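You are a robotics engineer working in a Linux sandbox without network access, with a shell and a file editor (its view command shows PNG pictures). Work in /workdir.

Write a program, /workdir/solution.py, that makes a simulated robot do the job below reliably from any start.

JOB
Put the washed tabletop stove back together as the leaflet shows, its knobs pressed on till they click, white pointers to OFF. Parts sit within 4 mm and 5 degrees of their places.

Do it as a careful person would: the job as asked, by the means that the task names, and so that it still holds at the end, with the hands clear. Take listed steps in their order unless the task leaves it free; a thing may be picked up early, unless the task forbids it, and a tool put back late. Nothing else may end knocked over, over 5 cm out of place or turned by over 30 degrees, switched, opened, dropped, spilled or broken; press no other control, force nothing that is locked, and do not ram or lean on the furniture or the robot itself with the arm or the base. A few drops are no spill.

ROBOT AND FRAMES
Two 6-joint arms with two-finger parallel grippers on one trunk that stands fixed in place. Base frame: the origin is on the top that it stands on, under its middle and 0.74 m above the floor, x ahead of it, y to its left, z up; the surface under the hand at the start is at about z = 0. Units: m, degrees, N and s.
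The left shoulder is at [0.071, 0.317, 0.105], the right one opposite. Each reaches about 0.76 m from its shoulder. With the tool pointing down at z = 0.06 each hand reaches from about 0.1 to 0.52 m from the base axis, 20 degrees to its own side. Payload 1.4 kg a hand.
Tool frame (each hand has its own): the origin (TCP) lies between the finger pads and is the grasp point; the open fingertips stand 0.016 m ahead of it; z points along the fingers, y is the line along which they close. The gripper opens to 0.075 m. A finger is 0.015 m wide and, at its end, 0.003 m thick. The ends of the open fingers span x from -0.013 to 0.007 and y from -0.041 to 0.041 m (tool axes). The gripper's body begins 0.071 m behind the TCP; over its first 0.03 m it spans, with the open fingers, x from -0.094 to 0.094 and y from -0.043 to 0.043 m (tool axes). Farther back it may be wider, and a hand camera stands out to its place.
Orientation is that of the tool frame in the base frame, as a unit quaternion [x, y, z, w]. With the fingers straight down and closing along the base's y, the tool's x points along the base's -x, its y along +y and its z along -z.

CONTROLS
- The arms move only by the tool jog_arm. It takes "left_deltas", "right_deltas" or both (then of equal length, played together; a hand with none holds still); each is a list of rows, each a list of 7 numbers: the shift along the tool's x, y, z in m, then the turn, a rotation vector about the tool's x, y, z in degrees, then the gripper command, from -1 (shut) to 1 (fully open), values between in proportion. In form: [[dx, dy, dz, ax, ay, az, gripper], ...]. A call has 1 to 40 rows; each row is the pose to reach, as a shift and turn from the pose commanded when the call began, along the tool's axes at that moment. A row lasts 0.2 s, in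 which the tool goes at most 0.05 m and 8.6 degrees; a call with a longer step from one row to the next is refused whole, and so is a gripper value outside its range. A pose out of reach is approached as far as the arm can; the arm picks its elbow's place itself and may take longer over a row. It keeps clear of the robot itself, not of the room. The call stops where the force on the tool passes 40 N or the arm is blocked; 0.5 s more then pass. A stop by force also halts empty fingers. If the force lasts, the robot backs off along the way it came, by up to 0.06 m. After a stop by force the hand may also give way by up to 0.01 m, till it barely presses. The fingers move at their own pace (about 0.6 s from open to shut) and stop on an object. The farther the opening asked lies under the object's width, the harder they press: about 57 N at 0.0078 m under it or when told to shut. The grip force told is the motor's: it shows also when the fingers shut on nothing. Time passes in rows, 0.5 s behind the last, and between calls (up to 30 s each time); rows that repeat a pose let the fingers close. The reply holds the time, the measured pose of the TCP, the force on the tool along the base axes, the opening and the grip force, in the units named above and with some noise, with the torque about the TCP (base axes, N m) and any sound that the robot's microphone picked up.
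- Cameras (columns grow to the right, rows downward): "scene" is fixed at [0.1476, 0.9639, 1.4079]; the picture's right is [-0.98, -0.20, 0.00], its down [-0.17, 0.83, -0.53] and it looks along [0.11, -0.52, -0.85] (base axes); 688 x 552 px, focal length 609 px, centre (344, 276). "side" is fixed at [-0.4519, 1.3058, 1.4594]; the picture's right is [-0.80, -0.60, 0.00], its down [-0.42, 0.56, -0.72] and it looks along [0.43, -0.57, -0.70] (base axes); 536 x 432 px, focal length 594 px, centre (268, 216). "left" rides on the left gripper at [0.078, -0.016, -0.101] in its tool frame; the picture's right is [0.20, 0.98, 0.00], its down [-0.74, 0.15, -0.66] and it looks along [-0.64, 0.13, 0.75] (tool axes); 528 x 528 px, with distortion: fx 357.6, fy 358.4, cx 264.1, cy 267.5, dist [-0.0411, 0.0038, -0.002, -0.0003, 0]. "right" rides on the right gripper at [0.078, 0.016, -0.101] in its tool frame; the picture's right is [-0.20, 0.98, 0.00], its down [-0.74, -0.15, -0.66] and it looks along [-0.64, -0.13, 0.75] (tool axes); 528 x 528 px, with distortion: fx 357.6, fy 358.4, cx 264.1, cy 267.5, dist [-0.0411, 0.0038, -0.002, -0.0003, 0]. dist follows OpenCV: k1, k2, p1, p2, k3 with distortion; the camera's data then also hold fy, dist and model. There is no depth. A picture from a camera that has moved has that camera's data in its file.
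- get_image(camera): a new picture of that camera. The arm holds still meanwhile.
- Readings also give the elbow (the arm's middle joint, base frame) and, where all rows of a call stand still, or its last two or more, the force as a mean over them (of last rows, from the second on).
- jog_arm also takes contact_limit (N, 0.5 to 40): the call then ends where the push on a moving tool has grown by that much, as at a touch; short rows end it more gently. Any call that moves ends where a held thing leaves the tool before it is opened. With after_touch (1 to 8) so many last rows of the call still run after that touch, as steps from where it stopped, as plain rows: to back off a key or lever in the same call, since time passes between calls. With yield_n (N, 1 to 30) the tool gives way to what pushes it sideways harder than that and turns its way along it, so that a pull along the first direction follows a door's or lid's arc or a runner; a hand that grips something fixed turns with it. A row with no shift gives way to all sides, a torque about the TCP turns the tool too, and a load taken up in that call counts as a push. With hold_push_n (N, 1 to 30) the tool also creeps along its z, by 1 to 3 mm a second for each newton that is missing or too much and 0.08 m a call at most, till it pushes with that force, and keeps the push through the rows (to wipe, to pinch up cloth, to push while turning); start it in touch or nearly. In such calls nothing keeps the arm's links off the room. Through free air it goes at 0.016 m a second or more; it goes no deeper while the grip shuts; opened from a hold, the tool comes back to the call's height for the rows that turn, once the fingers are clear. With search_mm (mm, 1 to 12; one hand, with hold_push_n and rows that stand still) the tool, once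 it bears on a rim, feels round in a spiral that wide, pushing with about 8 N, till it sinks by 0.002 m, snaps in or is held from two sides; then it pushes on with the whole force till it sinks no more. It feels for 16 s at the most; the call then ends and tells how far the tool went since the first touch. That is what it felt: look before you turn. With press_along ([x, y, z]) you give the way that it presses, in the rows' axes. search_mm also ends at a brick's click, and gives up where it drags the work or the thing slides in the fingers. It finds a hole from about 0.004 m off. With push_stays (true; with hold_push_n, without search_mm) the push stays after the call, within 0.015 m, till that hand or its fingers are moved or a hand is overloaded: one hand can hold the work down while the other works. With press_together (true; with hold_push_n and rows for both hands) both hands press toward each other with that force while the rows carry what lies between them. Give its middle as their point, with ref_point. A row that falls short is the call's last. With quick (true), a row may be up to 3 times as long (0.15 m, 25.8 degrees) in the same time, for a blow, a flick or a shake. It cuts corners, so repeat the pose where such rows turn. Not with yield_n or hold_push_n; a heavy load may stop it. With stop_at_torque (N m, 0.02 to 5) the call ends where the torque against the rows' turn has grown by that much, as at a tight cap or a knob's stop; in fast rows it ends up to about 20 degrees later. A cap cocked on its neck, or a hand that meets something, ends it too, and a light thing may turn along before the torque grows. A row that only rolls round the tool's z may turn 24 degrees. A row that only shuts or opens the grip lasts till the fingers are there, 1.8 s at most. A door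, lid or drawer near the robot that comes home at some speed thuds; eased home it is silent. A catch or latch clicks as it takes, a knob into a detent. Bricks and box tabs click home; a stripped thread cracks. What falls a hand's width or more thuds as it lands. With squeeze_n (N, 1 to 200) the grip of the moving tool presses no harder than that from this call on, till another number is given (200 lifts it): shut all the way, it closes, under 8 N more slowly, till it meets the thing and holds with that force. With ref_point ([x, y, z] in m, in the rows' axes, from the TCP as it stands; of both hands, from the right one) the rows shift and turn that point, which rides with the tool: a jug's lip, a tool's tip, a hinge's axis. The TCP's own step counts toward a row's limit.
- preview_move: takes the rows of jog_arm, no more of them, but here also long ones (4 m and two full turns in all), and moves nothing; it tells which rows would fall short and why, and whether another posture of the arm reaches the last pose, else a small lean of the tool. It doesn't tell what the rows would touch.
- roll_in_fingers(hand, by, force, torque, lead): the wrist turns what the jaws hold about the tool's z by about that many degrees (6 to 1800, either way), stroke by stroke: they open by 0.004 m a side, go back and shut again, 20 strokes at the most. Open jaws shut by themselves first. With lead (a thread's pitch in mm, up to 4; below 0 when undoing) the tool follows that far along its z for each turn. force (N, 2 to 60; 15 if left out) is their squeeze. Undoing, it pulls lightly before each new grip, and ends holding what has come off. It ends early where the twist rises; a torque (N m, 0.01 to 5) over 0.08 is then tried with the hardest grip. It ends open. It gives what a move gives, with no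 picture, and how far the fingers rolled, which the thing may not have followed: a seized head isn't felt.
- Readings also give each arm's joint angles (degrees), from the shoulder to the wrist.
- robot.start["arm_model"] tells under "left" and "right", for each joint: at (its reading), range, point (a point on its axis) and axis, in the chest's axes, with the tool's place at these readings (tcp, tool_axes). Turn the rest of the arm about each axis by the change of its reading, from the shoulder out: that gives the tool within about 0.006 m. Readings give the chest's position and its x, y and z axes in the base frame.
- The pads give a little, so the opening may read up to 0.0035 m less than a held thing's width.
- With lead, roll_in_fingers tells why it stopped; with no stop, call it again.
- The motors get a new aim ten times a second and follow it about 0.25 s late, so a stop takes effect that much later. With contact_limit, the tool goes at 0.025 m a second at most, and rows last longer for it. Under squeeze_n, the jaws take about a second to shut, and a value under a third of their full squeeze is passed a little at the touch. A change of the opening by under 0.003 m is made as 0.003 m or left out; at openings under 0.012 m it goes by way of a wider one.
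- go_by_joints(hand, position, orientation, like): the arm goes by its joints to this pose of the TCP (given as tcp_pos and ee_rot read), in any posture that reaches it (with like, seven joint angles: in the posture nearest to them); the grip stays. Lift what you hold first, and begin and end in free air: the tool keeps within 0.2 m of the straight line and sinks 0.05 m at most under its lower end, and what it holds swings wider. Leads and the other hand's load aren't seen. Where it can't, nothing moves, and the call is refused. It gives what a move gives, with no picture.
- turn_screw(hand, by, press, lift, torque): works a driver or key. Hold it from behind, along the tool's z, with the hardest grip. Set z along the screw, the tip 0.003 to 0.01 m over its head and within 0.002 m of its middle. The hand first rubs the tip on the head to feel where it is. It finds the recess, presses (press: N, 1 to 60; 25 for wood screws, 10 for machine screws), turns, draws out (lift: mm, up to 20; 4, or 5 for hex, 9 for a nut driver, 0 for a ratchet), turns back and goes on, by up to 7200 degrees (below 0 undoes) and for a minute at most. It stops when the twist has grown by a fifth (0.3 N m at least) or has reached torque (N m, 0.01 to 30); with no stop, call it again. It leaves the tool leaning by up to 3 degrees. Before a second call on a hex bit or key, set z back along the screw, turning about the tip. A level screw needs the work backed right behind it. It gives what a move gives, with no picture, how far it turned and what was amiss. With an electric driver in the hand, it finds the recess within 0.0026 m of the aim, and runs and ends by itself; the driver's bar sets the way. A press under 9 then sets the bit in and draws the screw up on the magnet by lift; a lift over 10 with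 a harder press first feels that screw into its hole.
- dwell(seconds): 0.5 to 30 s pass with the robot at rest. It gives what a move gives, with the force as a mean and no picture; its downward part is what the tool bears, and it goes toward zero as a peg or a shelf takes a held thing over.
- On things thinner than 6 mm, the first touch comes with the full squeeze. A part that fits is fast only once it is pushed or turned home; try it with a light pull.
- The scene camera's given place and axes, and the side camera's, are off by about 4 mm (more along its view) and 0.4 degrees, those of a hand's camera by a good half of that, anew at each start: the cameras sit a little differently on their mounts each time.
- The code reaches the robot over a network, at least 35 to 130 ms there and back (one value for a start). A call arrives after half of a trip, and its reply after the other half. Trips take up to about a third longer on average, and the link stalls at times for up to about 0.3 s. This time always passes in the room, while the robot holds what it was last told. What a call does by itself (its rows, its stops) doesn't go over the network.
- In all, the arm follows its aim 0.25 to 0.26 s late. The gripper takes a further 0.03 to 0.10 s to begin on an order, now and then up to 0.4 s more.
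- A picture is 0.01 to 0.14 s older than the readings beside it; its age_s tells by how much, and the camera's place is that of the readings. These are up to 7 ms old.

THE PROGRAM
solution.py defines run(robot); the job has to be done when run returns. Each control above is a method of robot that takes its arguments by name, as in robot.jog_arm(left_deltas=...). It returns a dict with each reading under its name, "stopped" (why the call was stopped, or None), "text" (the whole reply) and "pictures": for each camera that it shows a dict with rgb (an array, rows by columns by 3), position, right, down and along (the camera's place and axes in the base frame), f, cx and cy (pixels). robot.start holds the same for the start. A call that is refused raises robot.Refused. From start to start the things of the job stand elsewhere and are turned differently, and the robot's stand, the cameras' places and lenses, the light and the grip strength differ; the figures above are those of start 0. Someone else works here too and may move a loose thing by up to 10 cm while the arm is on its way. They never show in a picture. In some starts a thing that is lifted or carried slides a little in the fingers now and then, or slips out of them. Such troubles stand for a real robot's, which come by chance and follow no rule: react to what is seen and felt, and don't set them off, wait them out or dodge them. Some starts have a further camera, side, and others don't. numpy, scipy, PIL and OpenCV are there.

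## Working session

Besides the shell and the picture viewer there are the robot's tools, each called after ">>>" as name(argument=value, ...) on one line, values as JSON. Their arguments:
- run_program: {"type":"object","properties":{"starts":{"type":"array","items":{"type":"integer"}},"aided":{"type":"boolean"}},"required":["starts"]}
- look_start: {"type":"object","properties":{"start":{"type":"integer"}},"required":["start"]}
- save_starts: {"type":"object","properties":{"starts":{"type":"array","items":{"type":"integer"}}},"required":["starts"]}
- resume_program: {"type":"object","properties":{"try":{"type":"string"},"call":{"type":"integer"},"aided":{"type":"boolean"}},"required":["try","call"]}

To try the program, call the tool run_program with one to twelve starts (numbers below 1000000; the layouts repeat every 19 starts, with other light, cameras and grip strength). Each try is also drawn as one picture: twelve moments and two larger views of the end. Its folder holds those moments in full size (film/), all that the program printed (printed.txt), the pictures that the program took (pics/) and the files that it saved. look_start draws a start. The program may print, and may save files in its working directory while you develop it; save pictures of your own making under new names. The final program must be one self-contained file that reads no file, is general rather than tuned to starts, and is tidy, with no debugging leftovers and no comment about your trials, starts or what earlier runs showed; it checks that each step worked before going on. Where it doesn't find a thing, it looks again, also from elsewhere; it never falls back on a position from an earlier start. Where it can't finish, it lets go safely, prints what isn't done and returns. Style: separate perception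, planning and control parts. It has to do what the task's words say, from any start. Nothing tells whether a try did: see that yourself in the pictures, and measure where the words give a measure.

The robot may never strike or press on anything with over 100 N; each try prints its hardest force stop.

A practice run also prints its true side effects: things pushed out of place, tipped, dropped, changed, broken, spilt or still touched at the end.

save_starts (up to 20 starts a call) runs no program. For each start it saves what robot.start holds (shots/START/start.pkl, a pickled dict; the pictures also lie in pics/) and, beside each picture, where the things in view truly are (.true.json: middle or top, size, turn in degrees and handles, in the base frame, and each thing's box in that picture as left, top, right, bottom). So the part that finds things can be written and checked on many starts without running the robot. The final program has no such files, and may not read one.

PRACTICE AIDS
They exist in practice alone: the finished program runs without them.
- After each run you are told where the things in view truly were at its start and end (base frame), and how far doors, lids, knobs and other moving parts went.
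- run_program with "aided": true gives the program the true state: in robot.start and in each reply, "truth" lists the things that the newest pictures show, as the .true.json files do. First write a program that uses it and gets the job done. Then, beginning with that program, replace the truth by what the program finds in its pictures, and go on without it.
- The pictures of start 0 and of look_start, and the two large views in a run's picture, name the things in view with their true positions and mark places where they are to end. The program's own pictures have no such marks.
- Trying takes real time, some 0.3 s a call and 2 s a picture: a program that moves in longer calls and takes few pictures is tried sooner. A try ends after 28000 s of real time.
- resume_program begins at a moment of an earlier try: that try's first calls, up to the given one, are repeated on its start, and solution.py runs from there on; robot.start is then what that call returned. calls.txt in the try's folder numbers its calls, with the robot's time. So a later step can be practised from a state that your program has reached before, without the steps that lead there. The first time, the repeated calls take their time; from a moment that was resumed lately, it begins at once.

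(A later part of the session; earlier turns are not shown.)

```bash
cd /workdir/src; cat d_parts.py
```

```text
# ----------------------------------------------------------------------
# The loose parts
# ----------------------------------------------------------------------
# How a family looks from above: its hues, and the radii in mm that it fills and leaves free.
LOOKS = {"bowl": (("cool", "light"), [(25, 48)], [(0, 16), (59, 67)]),
         "ring": (("brass",), [(0, 22)], [(36, 44)]),
         "cover": (("cool", "dark"), [(0, 17)], [(35, 43)]),
         "support": (("cool", "dark"), [(54, 61)], [(41, 48), (68, 75)]),
         "knob": (("red",), [(0, 14)], [(26, 34)])}
# Shiny side walls mirror the wood, so of these parts only the top keeps its hue.
TOPS = {kind: Shape([(0, kind.radius / MM, top - 0.5, top)])
        for kind, top in [(BOWL, 14)] + [(cover, 13.1) for cover in COVERS]}
GAPS = {KNOB: Shape(boxes=[POINTER]), BOWL: Shape([(0, 21.3, 2.5, 3)])}
MOST_OBLIQUE = {"bowl": 76, "ring": 85, "cover": 62, "support": 72, "knob": 80}
LEAST_SCORE = {"bowl": 0.52, "ring": 0.6, "cover": 0.6, "support": 0.52, "knob": 0.6}
STRIPE = np.array([[x, 0, 25.2] for x in (3, 5.5, 8, 10.5, 13)]) * MM
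PRONGS = np.vstack([[[r, 0, z] for r, z in ((38, 40), (44, 40), (50, 40), (56, 40), (60, 40), (60, 30), (60, 22))]
                    @ rot_z(yaw * DEG).T for yaw in (45, 135, 225, 315)]) * MM


def hues(view):
    """Maps of how brass, red, cool (unlike wood), dark and light each pixel is."""
    if view.hues is None:
        logs = np.log(cv2.GaussianBlur(view.rgb, (0, 0), 0.8) + 6)
        u, v = logs[..., 0] - logs[..., 1], logs[..., 1] - logs[..., 2]
        view.hues = {"brass": np.clip((v - 0.6 * u - 0.17) / 0.16, 0, 1),
                     "red": np.clip((u - 0.7 * v - 0.27) / 0.3, 0, 1),
                     "cool": np.clip(0.5 - u - v, 0, 0.8) * 2, "dark": -logs.mean(2) * 0.7}
        view.hues["light"] = -view.hues["dark"]
        red = view.hues["red"]
        holes = cv2.morphologyEx(red, cv2.MORPH_CLOSE, np.ones((13, 13))) - red
        view.hues["stripe"] = cv2.GaussianBlur(holes * np.exp(logs[..., 1]) / 100, (0, 0), 2.5)
    return view.hues


def hue_at(view, hue, points):
    return view.lens.lookup(hues(view)[hue], view.project(points))


def plan_view(view, height, cell):
    """A grid of points at a height round the camera, and which of them the view shows steeply enough."""
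    x, y = np.meshgrid(*(np.arange(-0.48, 0.48, cell) + middle for middle in view.eye[:2]), indexing="ij")
    points = np.stack([x, y, 0 * x + height], -1)
    valid = view.shows(points, 1) & (-unit(points - view.eye)[..., 2] > np.cos(68 * DEG))
    return points, valid.astype(np.float32)


def peaks_of(score, points, least):
    peaks = (score > least) & (score == cv2.dilate(score, np.ones((11, 11))))
    return points[peaks][np.argsort(-score[peaks])]


def seeds(view, family, level, covers):
    """Places on a level where the picture has a patch of the family's hue and size."""
    cell = 0.003
    names, filled, free = LOOKS[family]
    points, valid = plan_view(view, level + 0.009, cell)
    pixels = view.project(points)
    radius = np.hypot(*np.mgrid[-25:26, -25:26]) * cell / MM
    kernels = [sum((a <= radius) & (radius <= b) for a, b in zones).astype(np.float32) for zones in (filled, free)]
    shares = [cv2.filter2D(valid, -1, kernel / kernel.sum()) for kernel in kernels]
    score = 0
    for name in names:
        patch = view.sample(hues(view)[name], pixels) * valid
        inside, outside = (cv2.filter2D(patch, -1, kernel / kernel.sum()) / np.maximum(share, 0.1)
                           for kernel, share in zip(kernels, shares))
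        score = np.maximum(score, (inside - outside) * (shares[0] > 0.55) * (shares[1] > 0.35))
    places = peaks_of(score, points, 0.25)
    return places[view.unhidden(places, covers)][:10] - 0.009 * UP


def rim_seeds(view, kind, level):
    """Places on a level where the picture has a round edge of a part's size, whatever its hue."""
    cell, rim = 0.002, kind.shape.tubes[:, 1].max()
    points, valid = plan_view(view, level + 0.012, cell)
    along, across = np.gradient(view.sample(view.rgb, view.project(points)).mean(2))
    slope = along + 1j * across
    field = slope ** 2 / (abs(slope) ** 2 + 16) * valid
    u, v = np.mgrid[-36:37, -36:37] * cell
    kernel = np.exp(2j * np.arctan2(v, u)) * (abs(np.hypot(u, v) - rim) < 0.002 + 0.05 * rim)
    score = sum(cv2.filter2D(part(field), -1, part(kernel) / abs(kernel).sum()) for part in (np.real, np.imag))
    return peaks_of(score, points, 0.08)[:8] - 0.012 * UP


def edge_step(view, kind, frame):
    return max(0.002, min(kind.radius / 16, 0.0035), norm(frame[:3, 3] - view.eye) / 110)


def match_outline(view, kind, frame, width, covers):
    """Measurement rows for the places near a part's outline where its hue ends."""
    step = edge_step(view, kind, frame)
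    points, outwards = visible_edges(view, TOPS.get(kind, kind.shape), frame, 1.3 * step, covers, True)
    if kind in GAPS:
        inner, away = visible_edges(view, GAPS[kind], frame, 0.6 * step, covers, True)
        points, outwards = np.vstack([points, inner]), np.vstack([outwards, -away])
    if not len(points):
        return np.zeros((0, 8))
    drop = 0
    for name in LOOKS[kind.family][0]:
        values, steps = profiles(view, points, outwards, np.ceil(2 * width) + 3, hues(view)[name])
        drop = drop + np.maximum(values[:, :-4] - values[:, 4:], 0)
    offsets, heights = best_peak(drop + 1e-4, steps[2:-2], width)
    return np.c_[points, view.slopes(points, outwards), offsets, np.clip((heights - 0.04) / 0.12, 0, 1)]


def match_part(view, kind, frame, width, covers):
    return match_edges(view, *visible_edges(view, kind.shape, frame, edge_step(view, kind, frame), covers), width)


def fit(match, view, kind, frame, spread, widths, covers=(), start=None):
    """A part's pose that fits the picture, within a spread of the given pose."""
    return adjust(lambda trial, width: match(view, kind, trial, width, covers),
                  frame, frame @ shift(z=kind.height / 2), spread, widths, start)[0]


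def confirmed(found, slack):
    """The share of the measured edges that lie where they should."""
    return (found[:, 7] * np.exp(-0.5 * (found[:, 6] / slack) ** 2)).sum() / (len(found) + 3)


def agreement(match, view, kind, frame, covers=(), slack=0.9):
    return confirmed(match(view, kind, frame, slack, covers), slack)


def share_in_view(view, kind, frame, covers=()):
    points = apply(frame, outline(kind))
    return (view.shows(points) & view.unhidden(points, covers)).mean()


def has_hue(view, kind, frame):
    points = apply(frame, kind.face)
    points = points[view.shows(points, 1)]
    if not len(points):
        return False
    brass, red, cool = (hue_at(view, name, points).mean() for name in ("brass", "red", "cool"))
    if kind.family in ("ring", "knob"):
        return (brass if kind.family == "ring" else red) > 0.6
    around = hue_at(view, "cool", apply(frame, kind.face * [1.8, 1.8, 1])).mean()
    return brass < 0.3 and red < 0.3 and cool > max(0.45, around - 0.25 if kind.family == "cover" else 0)


def best_turn(view, kind, frame):
    """The pose turned about its axis to where a support's prongs or a knob's stripe are seen."""
    if not kind.turns:
        return frame
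    trials = frame @ pose(rot_z(np.linspace(0, 2 * np.pi / kind.turns, 36, False)))
    if kind is KNOB:
        return trials[hue_at(view, "stripe", apply(trials, STRIPE)).sum(1).argmax()]
    points = apply(trials, PRONGS)
    likeness = hue_at(view, "dark", points) - hues(view)["dark"].min() + hue_at(view, "cool", points)
    seen = view.shows(points, 0)
    return trials[np.where(seen, likeness, np.median(likeness)).sum(1).argmax()]


def upright(frame, level):
    return pose(rot_z(yaw_of(frame)), (frame[0, 3], frame[1, 3], level))


def slide_to(view, kind, frame, level):
    """The pose moved along the line of sight until its underside is on a level."""
    ray = apply(frame, UP * kind.height / 2) - view.eye
    return shift(*(ray * (level - frame[2, 3]) / ray[2])) @ frame


def rated(view, kind, frame, covers):
    """A part at a pose, with how well edges, outline and hue bear it out."""
    edges = agreement(match_part, view, kind, frame, covers)
    border = agreement(match_outline, view, kind, frame, covers, 1.5)
    return Thing(kind, frame, np.sqrt(edges * border) * has_hue(view, kind, frame), norm(frame[:3, 3] - view.eye))


def fit_lying(view, kind, frame, covers):
    """A part that lies flat near the given pose."""
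    spread = [0.01, 0.01, 0.005, DEG / 2, DEG / 2, 0.3]
    trial = fit(match_outline, view, kind, best_turn(view, kind, frame), spread, (7, 4), covers)
    trial = best_turn(view, kind, shift(z=frame[2, 3] - trial[2, 3]) @ trial)
    rough = fit(match_outline, view, kind, trial, spread, (4, 2), covers)
    if agreement(match_outline, view, kind, rough, covers, 2.5) < 0.35:
        return Thing(kind, rough)
    starts = [rough] + [slide_to(view, kind, rough, frame[2, 3] + dz) for dz in (0.003, -0.007)
                        if kind in (KNOB, BOWL) and abs(rough[2, 3] - frame[2, 3] - dz) > 0.003]
    fits = [fit(match_part, view, kind, start, spread, (2, 1.2, 1, 1), covers) for start in starts]
    return max((rated(view, kind, trial, covers) for trial in fits), key=lambda thing: thing.score)


def leaning(kind, frame, heading, lean):
    """A pose tilted about the part's middle towards a compass direction."""
    middle = shift(z=kind.height / 2)
    return frame @ middle @ pose(rot_z(heading) @ rot_y(lean) @ rot_z(-heading)) @ inv(middle)


def fit_leaning(view, kind, frame, covers):
    """A part that lies tilted over an edge, near the given pose."""
    lean = min(0.45, 0.01 / kind.radius)
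    spread = [0.008, 0.008, 0.004, lean / 2, lean / 2, 0.3]
    trials = []
    for heading in np.arange(0, 360, 60 if kind is KNOB else 120) * DEG:
        trial = leaning(kind, frame, heading, lean)
        for widths in ((5, 3), (3, 2)):
            trial = fit(match_outline, view, kind, best_turn(view, kind, trial), spread, widths, covers)
        trials.append(rated(view, kind, fit(match_part, view, kind, trial, spread, (2.5, 1.5, 1), covers), covers))
    return max(trials, key=lambda thing: thing.score)


def well_seen(view, thing, covers):
    family = thing.kind.family
    facing = unit(view.eye - thing.middle) @ thing.frame[:3, 2] > np.cos(MOST_OBLIQUE[family] * DEG)
    return (facing and thing.score > LEAST_SCORE[family]
            and share_in_view(view, thing.kind, thing.frame, covers) > 0.6)


def identify(view, family, place, covers):
    """The part of a family that best explains the picture at a place, or None."""
    kinds, level = [kind for kind in KINDS if kind.family == family], place[2]
    flat = [fit_lying(view, kind, shift(*place), covers) for kind in kinds]
    best = max(flat, key=lambda thing: thing.score - 3 * abs(thing.frame[2, 3] - level))
    if 0.15 < best.score < 0.78 and family != "cover":
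        for thing in sorted(flat, key=lambda thing: -thing.score)[:2]:
            start = upright(slide_to(view, thing.kind, thing.frame, level), level)
            tilted = fit_leaning(view, thing.kind, start, covers)
            steepest = min(0.75, 0.016 / thing.kind.radius)
            if tilted.score > best.score + 0.04 and 5 * DEG < tilt_of(tilted.frame) < steepest:
                best = tilted
    on_level = abs(best.frame[2, 3] - level) < 0.006 + 0.05 * norm(view.eye - place)
    return best if on_level and well_seen(view, best, covers) else None


def track(view, kind, frame, spread, covers, doubt):
    """A part near an expected pose, up to doubt pixels away; its score is the share of edges found."""
    widths = [width for width in (12, 8, 5, 3) if width <= doubt] + [2, 1.2, 1, 1]
    level = np.minimum(spread, [np.inf] * 3 + [0.01] * 2 + [np.inf])
    starts = [(frame, widths), (fit(match_part, view, kind, frame, level, widths[-6:-2], covers), widths[-3:]),
              (fit(match_outline, view, kind, frame, spread, widths[:-2], covers), widths[-4:])]
    fits = [fit(match_part, view, kind, frame, spread, tail, covers, start) for start, tail in starts]
    seen = [Thing(kind, trial, agreement(match_part, view, kind, trial, covers, 1.1),
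                  norm(trial[:3, 3] - view.eye)) for trial in fits]
    return max(seen, key=lambda thing: thing.score - 0.5 * tilt_of(inv(frame) @ thing.frame))


def fit_fallen(view, kind, frame, covers):
    """A part near a pose that may lie higher or lower than that, and lean on something."""
    lean = min(0.45, 0.014 / kind.radius)
    spread = [0.01] * 3 + [lean / 2] * 2 + [0.3]
    starts = [frame] + [leaning(kind, frame, heading * DEG, lean) for heading in range(0, 360, 72)]
    trials = [track(view, kind, best_turn(view, kind, start), spread, covers, 12) for start in starts]
    trials.sort(key=lambda thing: -thing.score)
    trials += [track(view, kind, best_turn(view, kind, thing.frame), spread, covers, 5) for thing in trials[:2]]
    best = max(trials, key=lambda thing: thing.score - 0.1 * tilt_of(thing.frame))
    best.score *= has_hue(view, kind, best.frame)
    return best


def track_held(view, kind, tool, hold):
    """A part in the fingers, where it may have slid along the pads or turned between them."""
    spread = [0.002] * 3 + [0.04] * 3
    seen = track(view, kind, tool @ hold, spread, [], 8)
    if seen.score < 0.55:
        tips = shift(z=0.01)
        turns = [rot_y(turn * DEG) for turn in range(-40, 41, 8)] + [rot_x(turn * DEG) for turn in (-22, -12, 12, 22)]
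        slides = [shift(z=-drop) @ tool @ tips @ pose(turn) @ inv(tips) @ hold
                  for drop in (0, 0.005, 0.01) for turn in turns]
        slides.sort(key=lambda frame: -agreement(match_part, view, kind, frame, [], 3))
        for frame in slides[:6]:
            slid = track(view, kind, frame, spread, [], 8)
            seen = slid if slid.score > seen.score + 0.05 else seen
    return seen


def rests_at(seen, target):
    """Whether a part that has been seen lies at a pose, as far as a picture can tell."""
    off = inv(target) @ seen.frame
    if seen.kind is GUARD:
        ends = np.array([[0, y, GUARD.height / 2] for y in (-0.19, 0.19)])
        return seen.score > 0.45 and (abs(apply(off, ends) - ends) < [0.005, 0.006, 0.013]).all()
    turned = abs(yaw_of(off)) > 4.5 * DEG and seen.kind.turns
    return (seen.score > 0.45 and norm(off[:2, 3]) < 0.0045 and abs(off[2, 3]) < HOME
            and tilt_of(off) < 4.5 * DEG and not turned)


def sight_seat(view, kind, seat, covers):
    """A seat's pose as a view shows what the part goes onto there; None if that isn't there."""
    shape, place = kind.guide
    middle = (seat @ place)[:3, 3]
    covers = [body for body in covers if body[0] is not shape or norm(body[1][:3, 3] - middle) > 0.02]

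    def measure(frame, width):
        return match_edges(view, *visible_edges(view, shape, frame @ place, 0.0015, covers), width)

    seen, _ = adjust(measure, seat, seat, [0.002, 0.002, 0.0008] + [0.002] * 3, (5, 3, 2, 1.2, 1, 1))
    return seen if confirmed(measure(seen, 1.1), 1.1) > 0.35 else None


def edge_directions(view):
    """A map of the picture's edges: twice their direction as a phase, their clearness as a size up to 1."""
    if view.directions is None:
        down, across = np.gradient(cv2.GaussianBlur(view.rgb, (0, 0), 1), axis=(0, 1))
        slope = across + 1j * down
        field = (slope ** 2).sum(2) / ((abs(slope) ** 2).sum(2) + 15)
        view.directions = cv2.GaussianBlur(field.real, (0, 0), 1) + 1j * cv2.GaussianBlur(field.imag, (0, 0), 1)
    return view.directions


def swings(pivot, across, up, roll=0.0):
    """Turns of the guard about the point of its trim at y = pivot.

    They take its farther end up to so far across and up or down, and its lower edge up to roll aside.
    """
    lever, centre = GUARD.radius + abs(pivot), shift(0, pivot, GUARD.height)
    across, up, roll = (grid.ravel() for grid in np.meshgrid(
        *(np.linspace(-reach, reach, 2 * round(reach / 0.0015) + 1) for reach in (across, up, roll))))
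    return centre @ pose(rot_z(across / lever) @ rot_x(up / lever) @ rot_y(roll / GUARD.height)) @ inv(centre)


def slides(reach):
    """Shifts of the guard along its length."""
    return pose(pos=np.outer(np.arange(-reach, reach, 0.001), [0, 1, 0]))


def best_move(views, shape, frame, moves, covers):
    """The pose after that one of the moves which lays the most of a shape's edges on edges in the pictures."""
    trials, scores = frame @ moves, 0
    for view in views:
        points, normals = visible_edges(view, shape, frame, 0.003, covers)
        local = view.local(apply(trials @ inv(frame), points))
        found = view.lens.lookup(edge_directions(view), view.lens.pixels(local))
        along = (found * (normals @ [1, -1j]) ** 2).real
        scores = scores + ((along - 0.35) * view.lens.shows(local)) @ np.maximum(norm(points - view.eye), 0.2) ** -2
    return trials[np.argmax(scores)]


def sight_guard(views, shape, frame, searches, covers):
    """The guard as several views show a shape of it, after trying each set of moves in turn."""
    def measure(trial, width):
        return np.vstack([match_edges(view, *visible_edges(view, shape, trial, 0.003, covers), width)
                          for view in views])

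    for moves in searches:
        frame = best_move(views, shape, frame, moves, covers)
    spread = [0.002, 0.002, 0.0005, 0.002, 0.002, 0.01] if shape is TRIM else [0.002] * 3 + [0.01, 0.03, 0.01]
    seen, _ = adjust(measure, frame, frame @ shift(z=GUARD.height), spread, (2.5, 1.5, 1.2, 1))
    return Thing(GUARD, seen, confirmed(measure(seen, 1.1), 1.1))


def standing_guard(views, frame, covers):
    """The guard in its holders, where its plate mirrors the board and only the trim can be made out."""
    line = [swings(end, 0.012, 0) for end in (GUARD.radius, -GUARD.radius)]
    return sight_guard(views, TRIM, frame, 2 * (line + [slides(0.06)]), covers)


def guard_on_stove(views, frame, covers):
    """The guard as it was let go: either end may be in its clip, on it or beside it."""
    line = [swings(end, 0.015, 0.03, 0.003) for end in (GUARD.radius, -GUARD.radius)]
    return sight_guard(views, GUARD.shape, frame, 2 * (line + [slides(0.015)]), covers)


def guard_in_hand(views, frame, grip, end, covers):
    """The guard held at y = grip, where it may have sagged or turned, as views of its end at y = end show it."""
    for reach in (0.036, 0.12):
        searches = [swings(grip, 0.009, reach, 0.003), slides(0.03), swings(end, 0.004, 0.012),
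                    swings(grip, 0.004, 0.006, 0.006), slides(0.01)]
        seen = sight_guard(views, GUARD.shape, frame, searches, covers)
        if seen.score > 0.45:
            break
    return seen


def overlap(a, b):
    if GUARD in (a.kind, b.kind):
        return a.kind is b.kind
    return norm(a.middle - b.middle) < 0.8 * (a.kind.radius + b.kind.radius)


def merit(thing):
    """How much a sighting counts against others of the same place."""
    return thing.score - max(thing.range - 0.25, 0) + 3 * thing.kind.radius + 0.25 * thing.kind.is_wide


def mistakable(view, thing, other):
    """Whether a part seen in a view may really be the other one, nearer or farther along the line of sight."""
    similar = thing.kind.family == other.kind.family or (thing.kind.is_wide and other.kind.is_wide)
    return similar and norm(np.cross(unit(thing.middle - view.eye), other.middle - view.eye)) < 0.4 * other.kind.radius


def find_parts(view, level, covers):
    """All round parts that a view shows at about a level."""
    fits = [identify(view, family, place, covers) for family in LOOKS
            for place in seeds(view, family, level, covers)]
    found = []
    for thing in sorted(filter(None, fits), key=merit, reverse=True):
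        if not any(overlap(thing, other) for other in found):
            found.append(thing)
    return found


def find_guard(views, level):
    """Rough pose of the guard standing on a level: a long grey bar at the height of its trim."""
    cell = 0.002
    x, y = np.meshgrid(np.arange(0, 0.75, cell), np.arange(-0.9, 0.9, cell), indexing="ij")
    points = np.stack([x, y, 0 * x + level + GUARD.height - 0.002], -1)
    total, count = 0, 0
    for view in views:
        shown = (view.shows(points) & (norm(points - view.eye) < 0.5)).astype(np.float32)
        patch = view.sample(hues(view)["cool"] + 0.5 * hues(view)["dark"], view.project(points))
        ridge = np.clip(cv2.morphologyEx(patch, cv2.MORPH_TOPHAT, np.ones((9, 9))), 0, 0.4)
        total, count = total + ridge * shown, count + shown
    evidence = total / (count + 0.3)
    u, v = np.mgrid[-110:111, -110:111] * cell
    best = 0.05, None
    for yaw in np.arange(0, 180, 1.5) * DEG:
        across, along = abs(u * np.cos(yaw) + v * np.sin(yaw)), abs(v * np.cos(yaw) - u * np.sin(yaw))
        bar = (across < 0.004) & (along < 0.2)
        beside = (across < 0.014) & (along < 0.215) & ((across > 0.007) | (along > 0.203))
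        score = cv2.filter2D(evidence, -1, (bar / bar.sum() - beside / beside.sum()).astype(np.float32))
        index = np.unravel_index(score.argmax(), score.shape)
        if score[index] > best[0]:
            best = score[index], pose(rot_z(yaw), (x[index], y[index], level))
    return best[1]
```

```bash
cd /workdir; ls; ls src; wc -c src/*; cat build.sh final.sh; cat ed.py
```

```text
__pycache__
build.sh
cal1.pkl
cal1.py
cal2.py
cal3.py
cal4.pkl
cal4.py
cal5.pkl
cal5.py
cal_004_start0.pkl
cal_004_start11.pkl
calls.py
det.py
det2.py
dev.py
dims.py
e1.py
ed.py
exp.py
extra_knobs.pkl
final.sh
g1.py
g2.py
g3.py
g4.py
g5.pkl
g5.py
g6.pkl
g6.py
g7.py
g8.py
g9.py
k14.pkl
kin.py
lib.py
lint.py
m0.py
m1.py
m2.pkl
m2.py
m3.py
meas.py
mont.py
o.py
o1.txt
o2.pkl
o2.py
o2.txt
o3.py
o4.pkl
o4.py
o5.pkl
o5.py
o6.py
only_guard.py
only_pick.py
pics
plan.py
probe.py
runs
shots
solution.py
src
src_016
src_018
src_020
start0
t.py
t2.py
tail1.py
tail2.py
tail3.py
tail4.py
tr.py
v
vis.py
a_base.py
b_models.py
c_vision.py
d_parts.py
e_motion.py
f_grasps.py
g_control.py
h_task.py
i_job.py
  7253 src/a_base.py
 12740 src/b_models.py
 20700 src/c_vision.py
 21375 src/d_parts.py
  9049 src/e_motion.py
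 14425 src/f_grasps.py
  8311 src/g_control.py
 17389 src/h_task.py
 21111 src/i_job.py
132353 total
#!/bin/bash
# build.sh [tail files]: solution.py from src, with optional dev tails
cd /workdir; cat src/[a-z]_*.py "$@" > solution.py; python3 -m py_compile solution.py && wc -l solution.py
#!/bin/bash
cd /workdir; cat src/[a-z]_*.py | grep -v '^ *print("   ' | grep -v '^ *print(" >"' > solution.py; python3 -m py_compile solution.py && wc -l solution.py && python3 lint.py
def sub(f,a,b,n=1):
    f=[x for x in __import__('glob').glob('/workdir/src/%s_*.py'%f)][0] if len(f)==1 else f
    s=open(f).read(); assert s.count(a)>=1,(f,a); open(f,'w').write(s.replace(a,b) if n==0 else s.replace(a,b,n))
def cut(f,a,b,new):
    f=[x for x in __import__('glob').glob('/workdir/src/%s_*.py'%f)][0] if len(f)==1 else f
    s=open(f).read(); i=s.index(a); j=s.index(b,i+1) if b else len(s); open(f,'w').write(s[:i]+new+s[j:])
```

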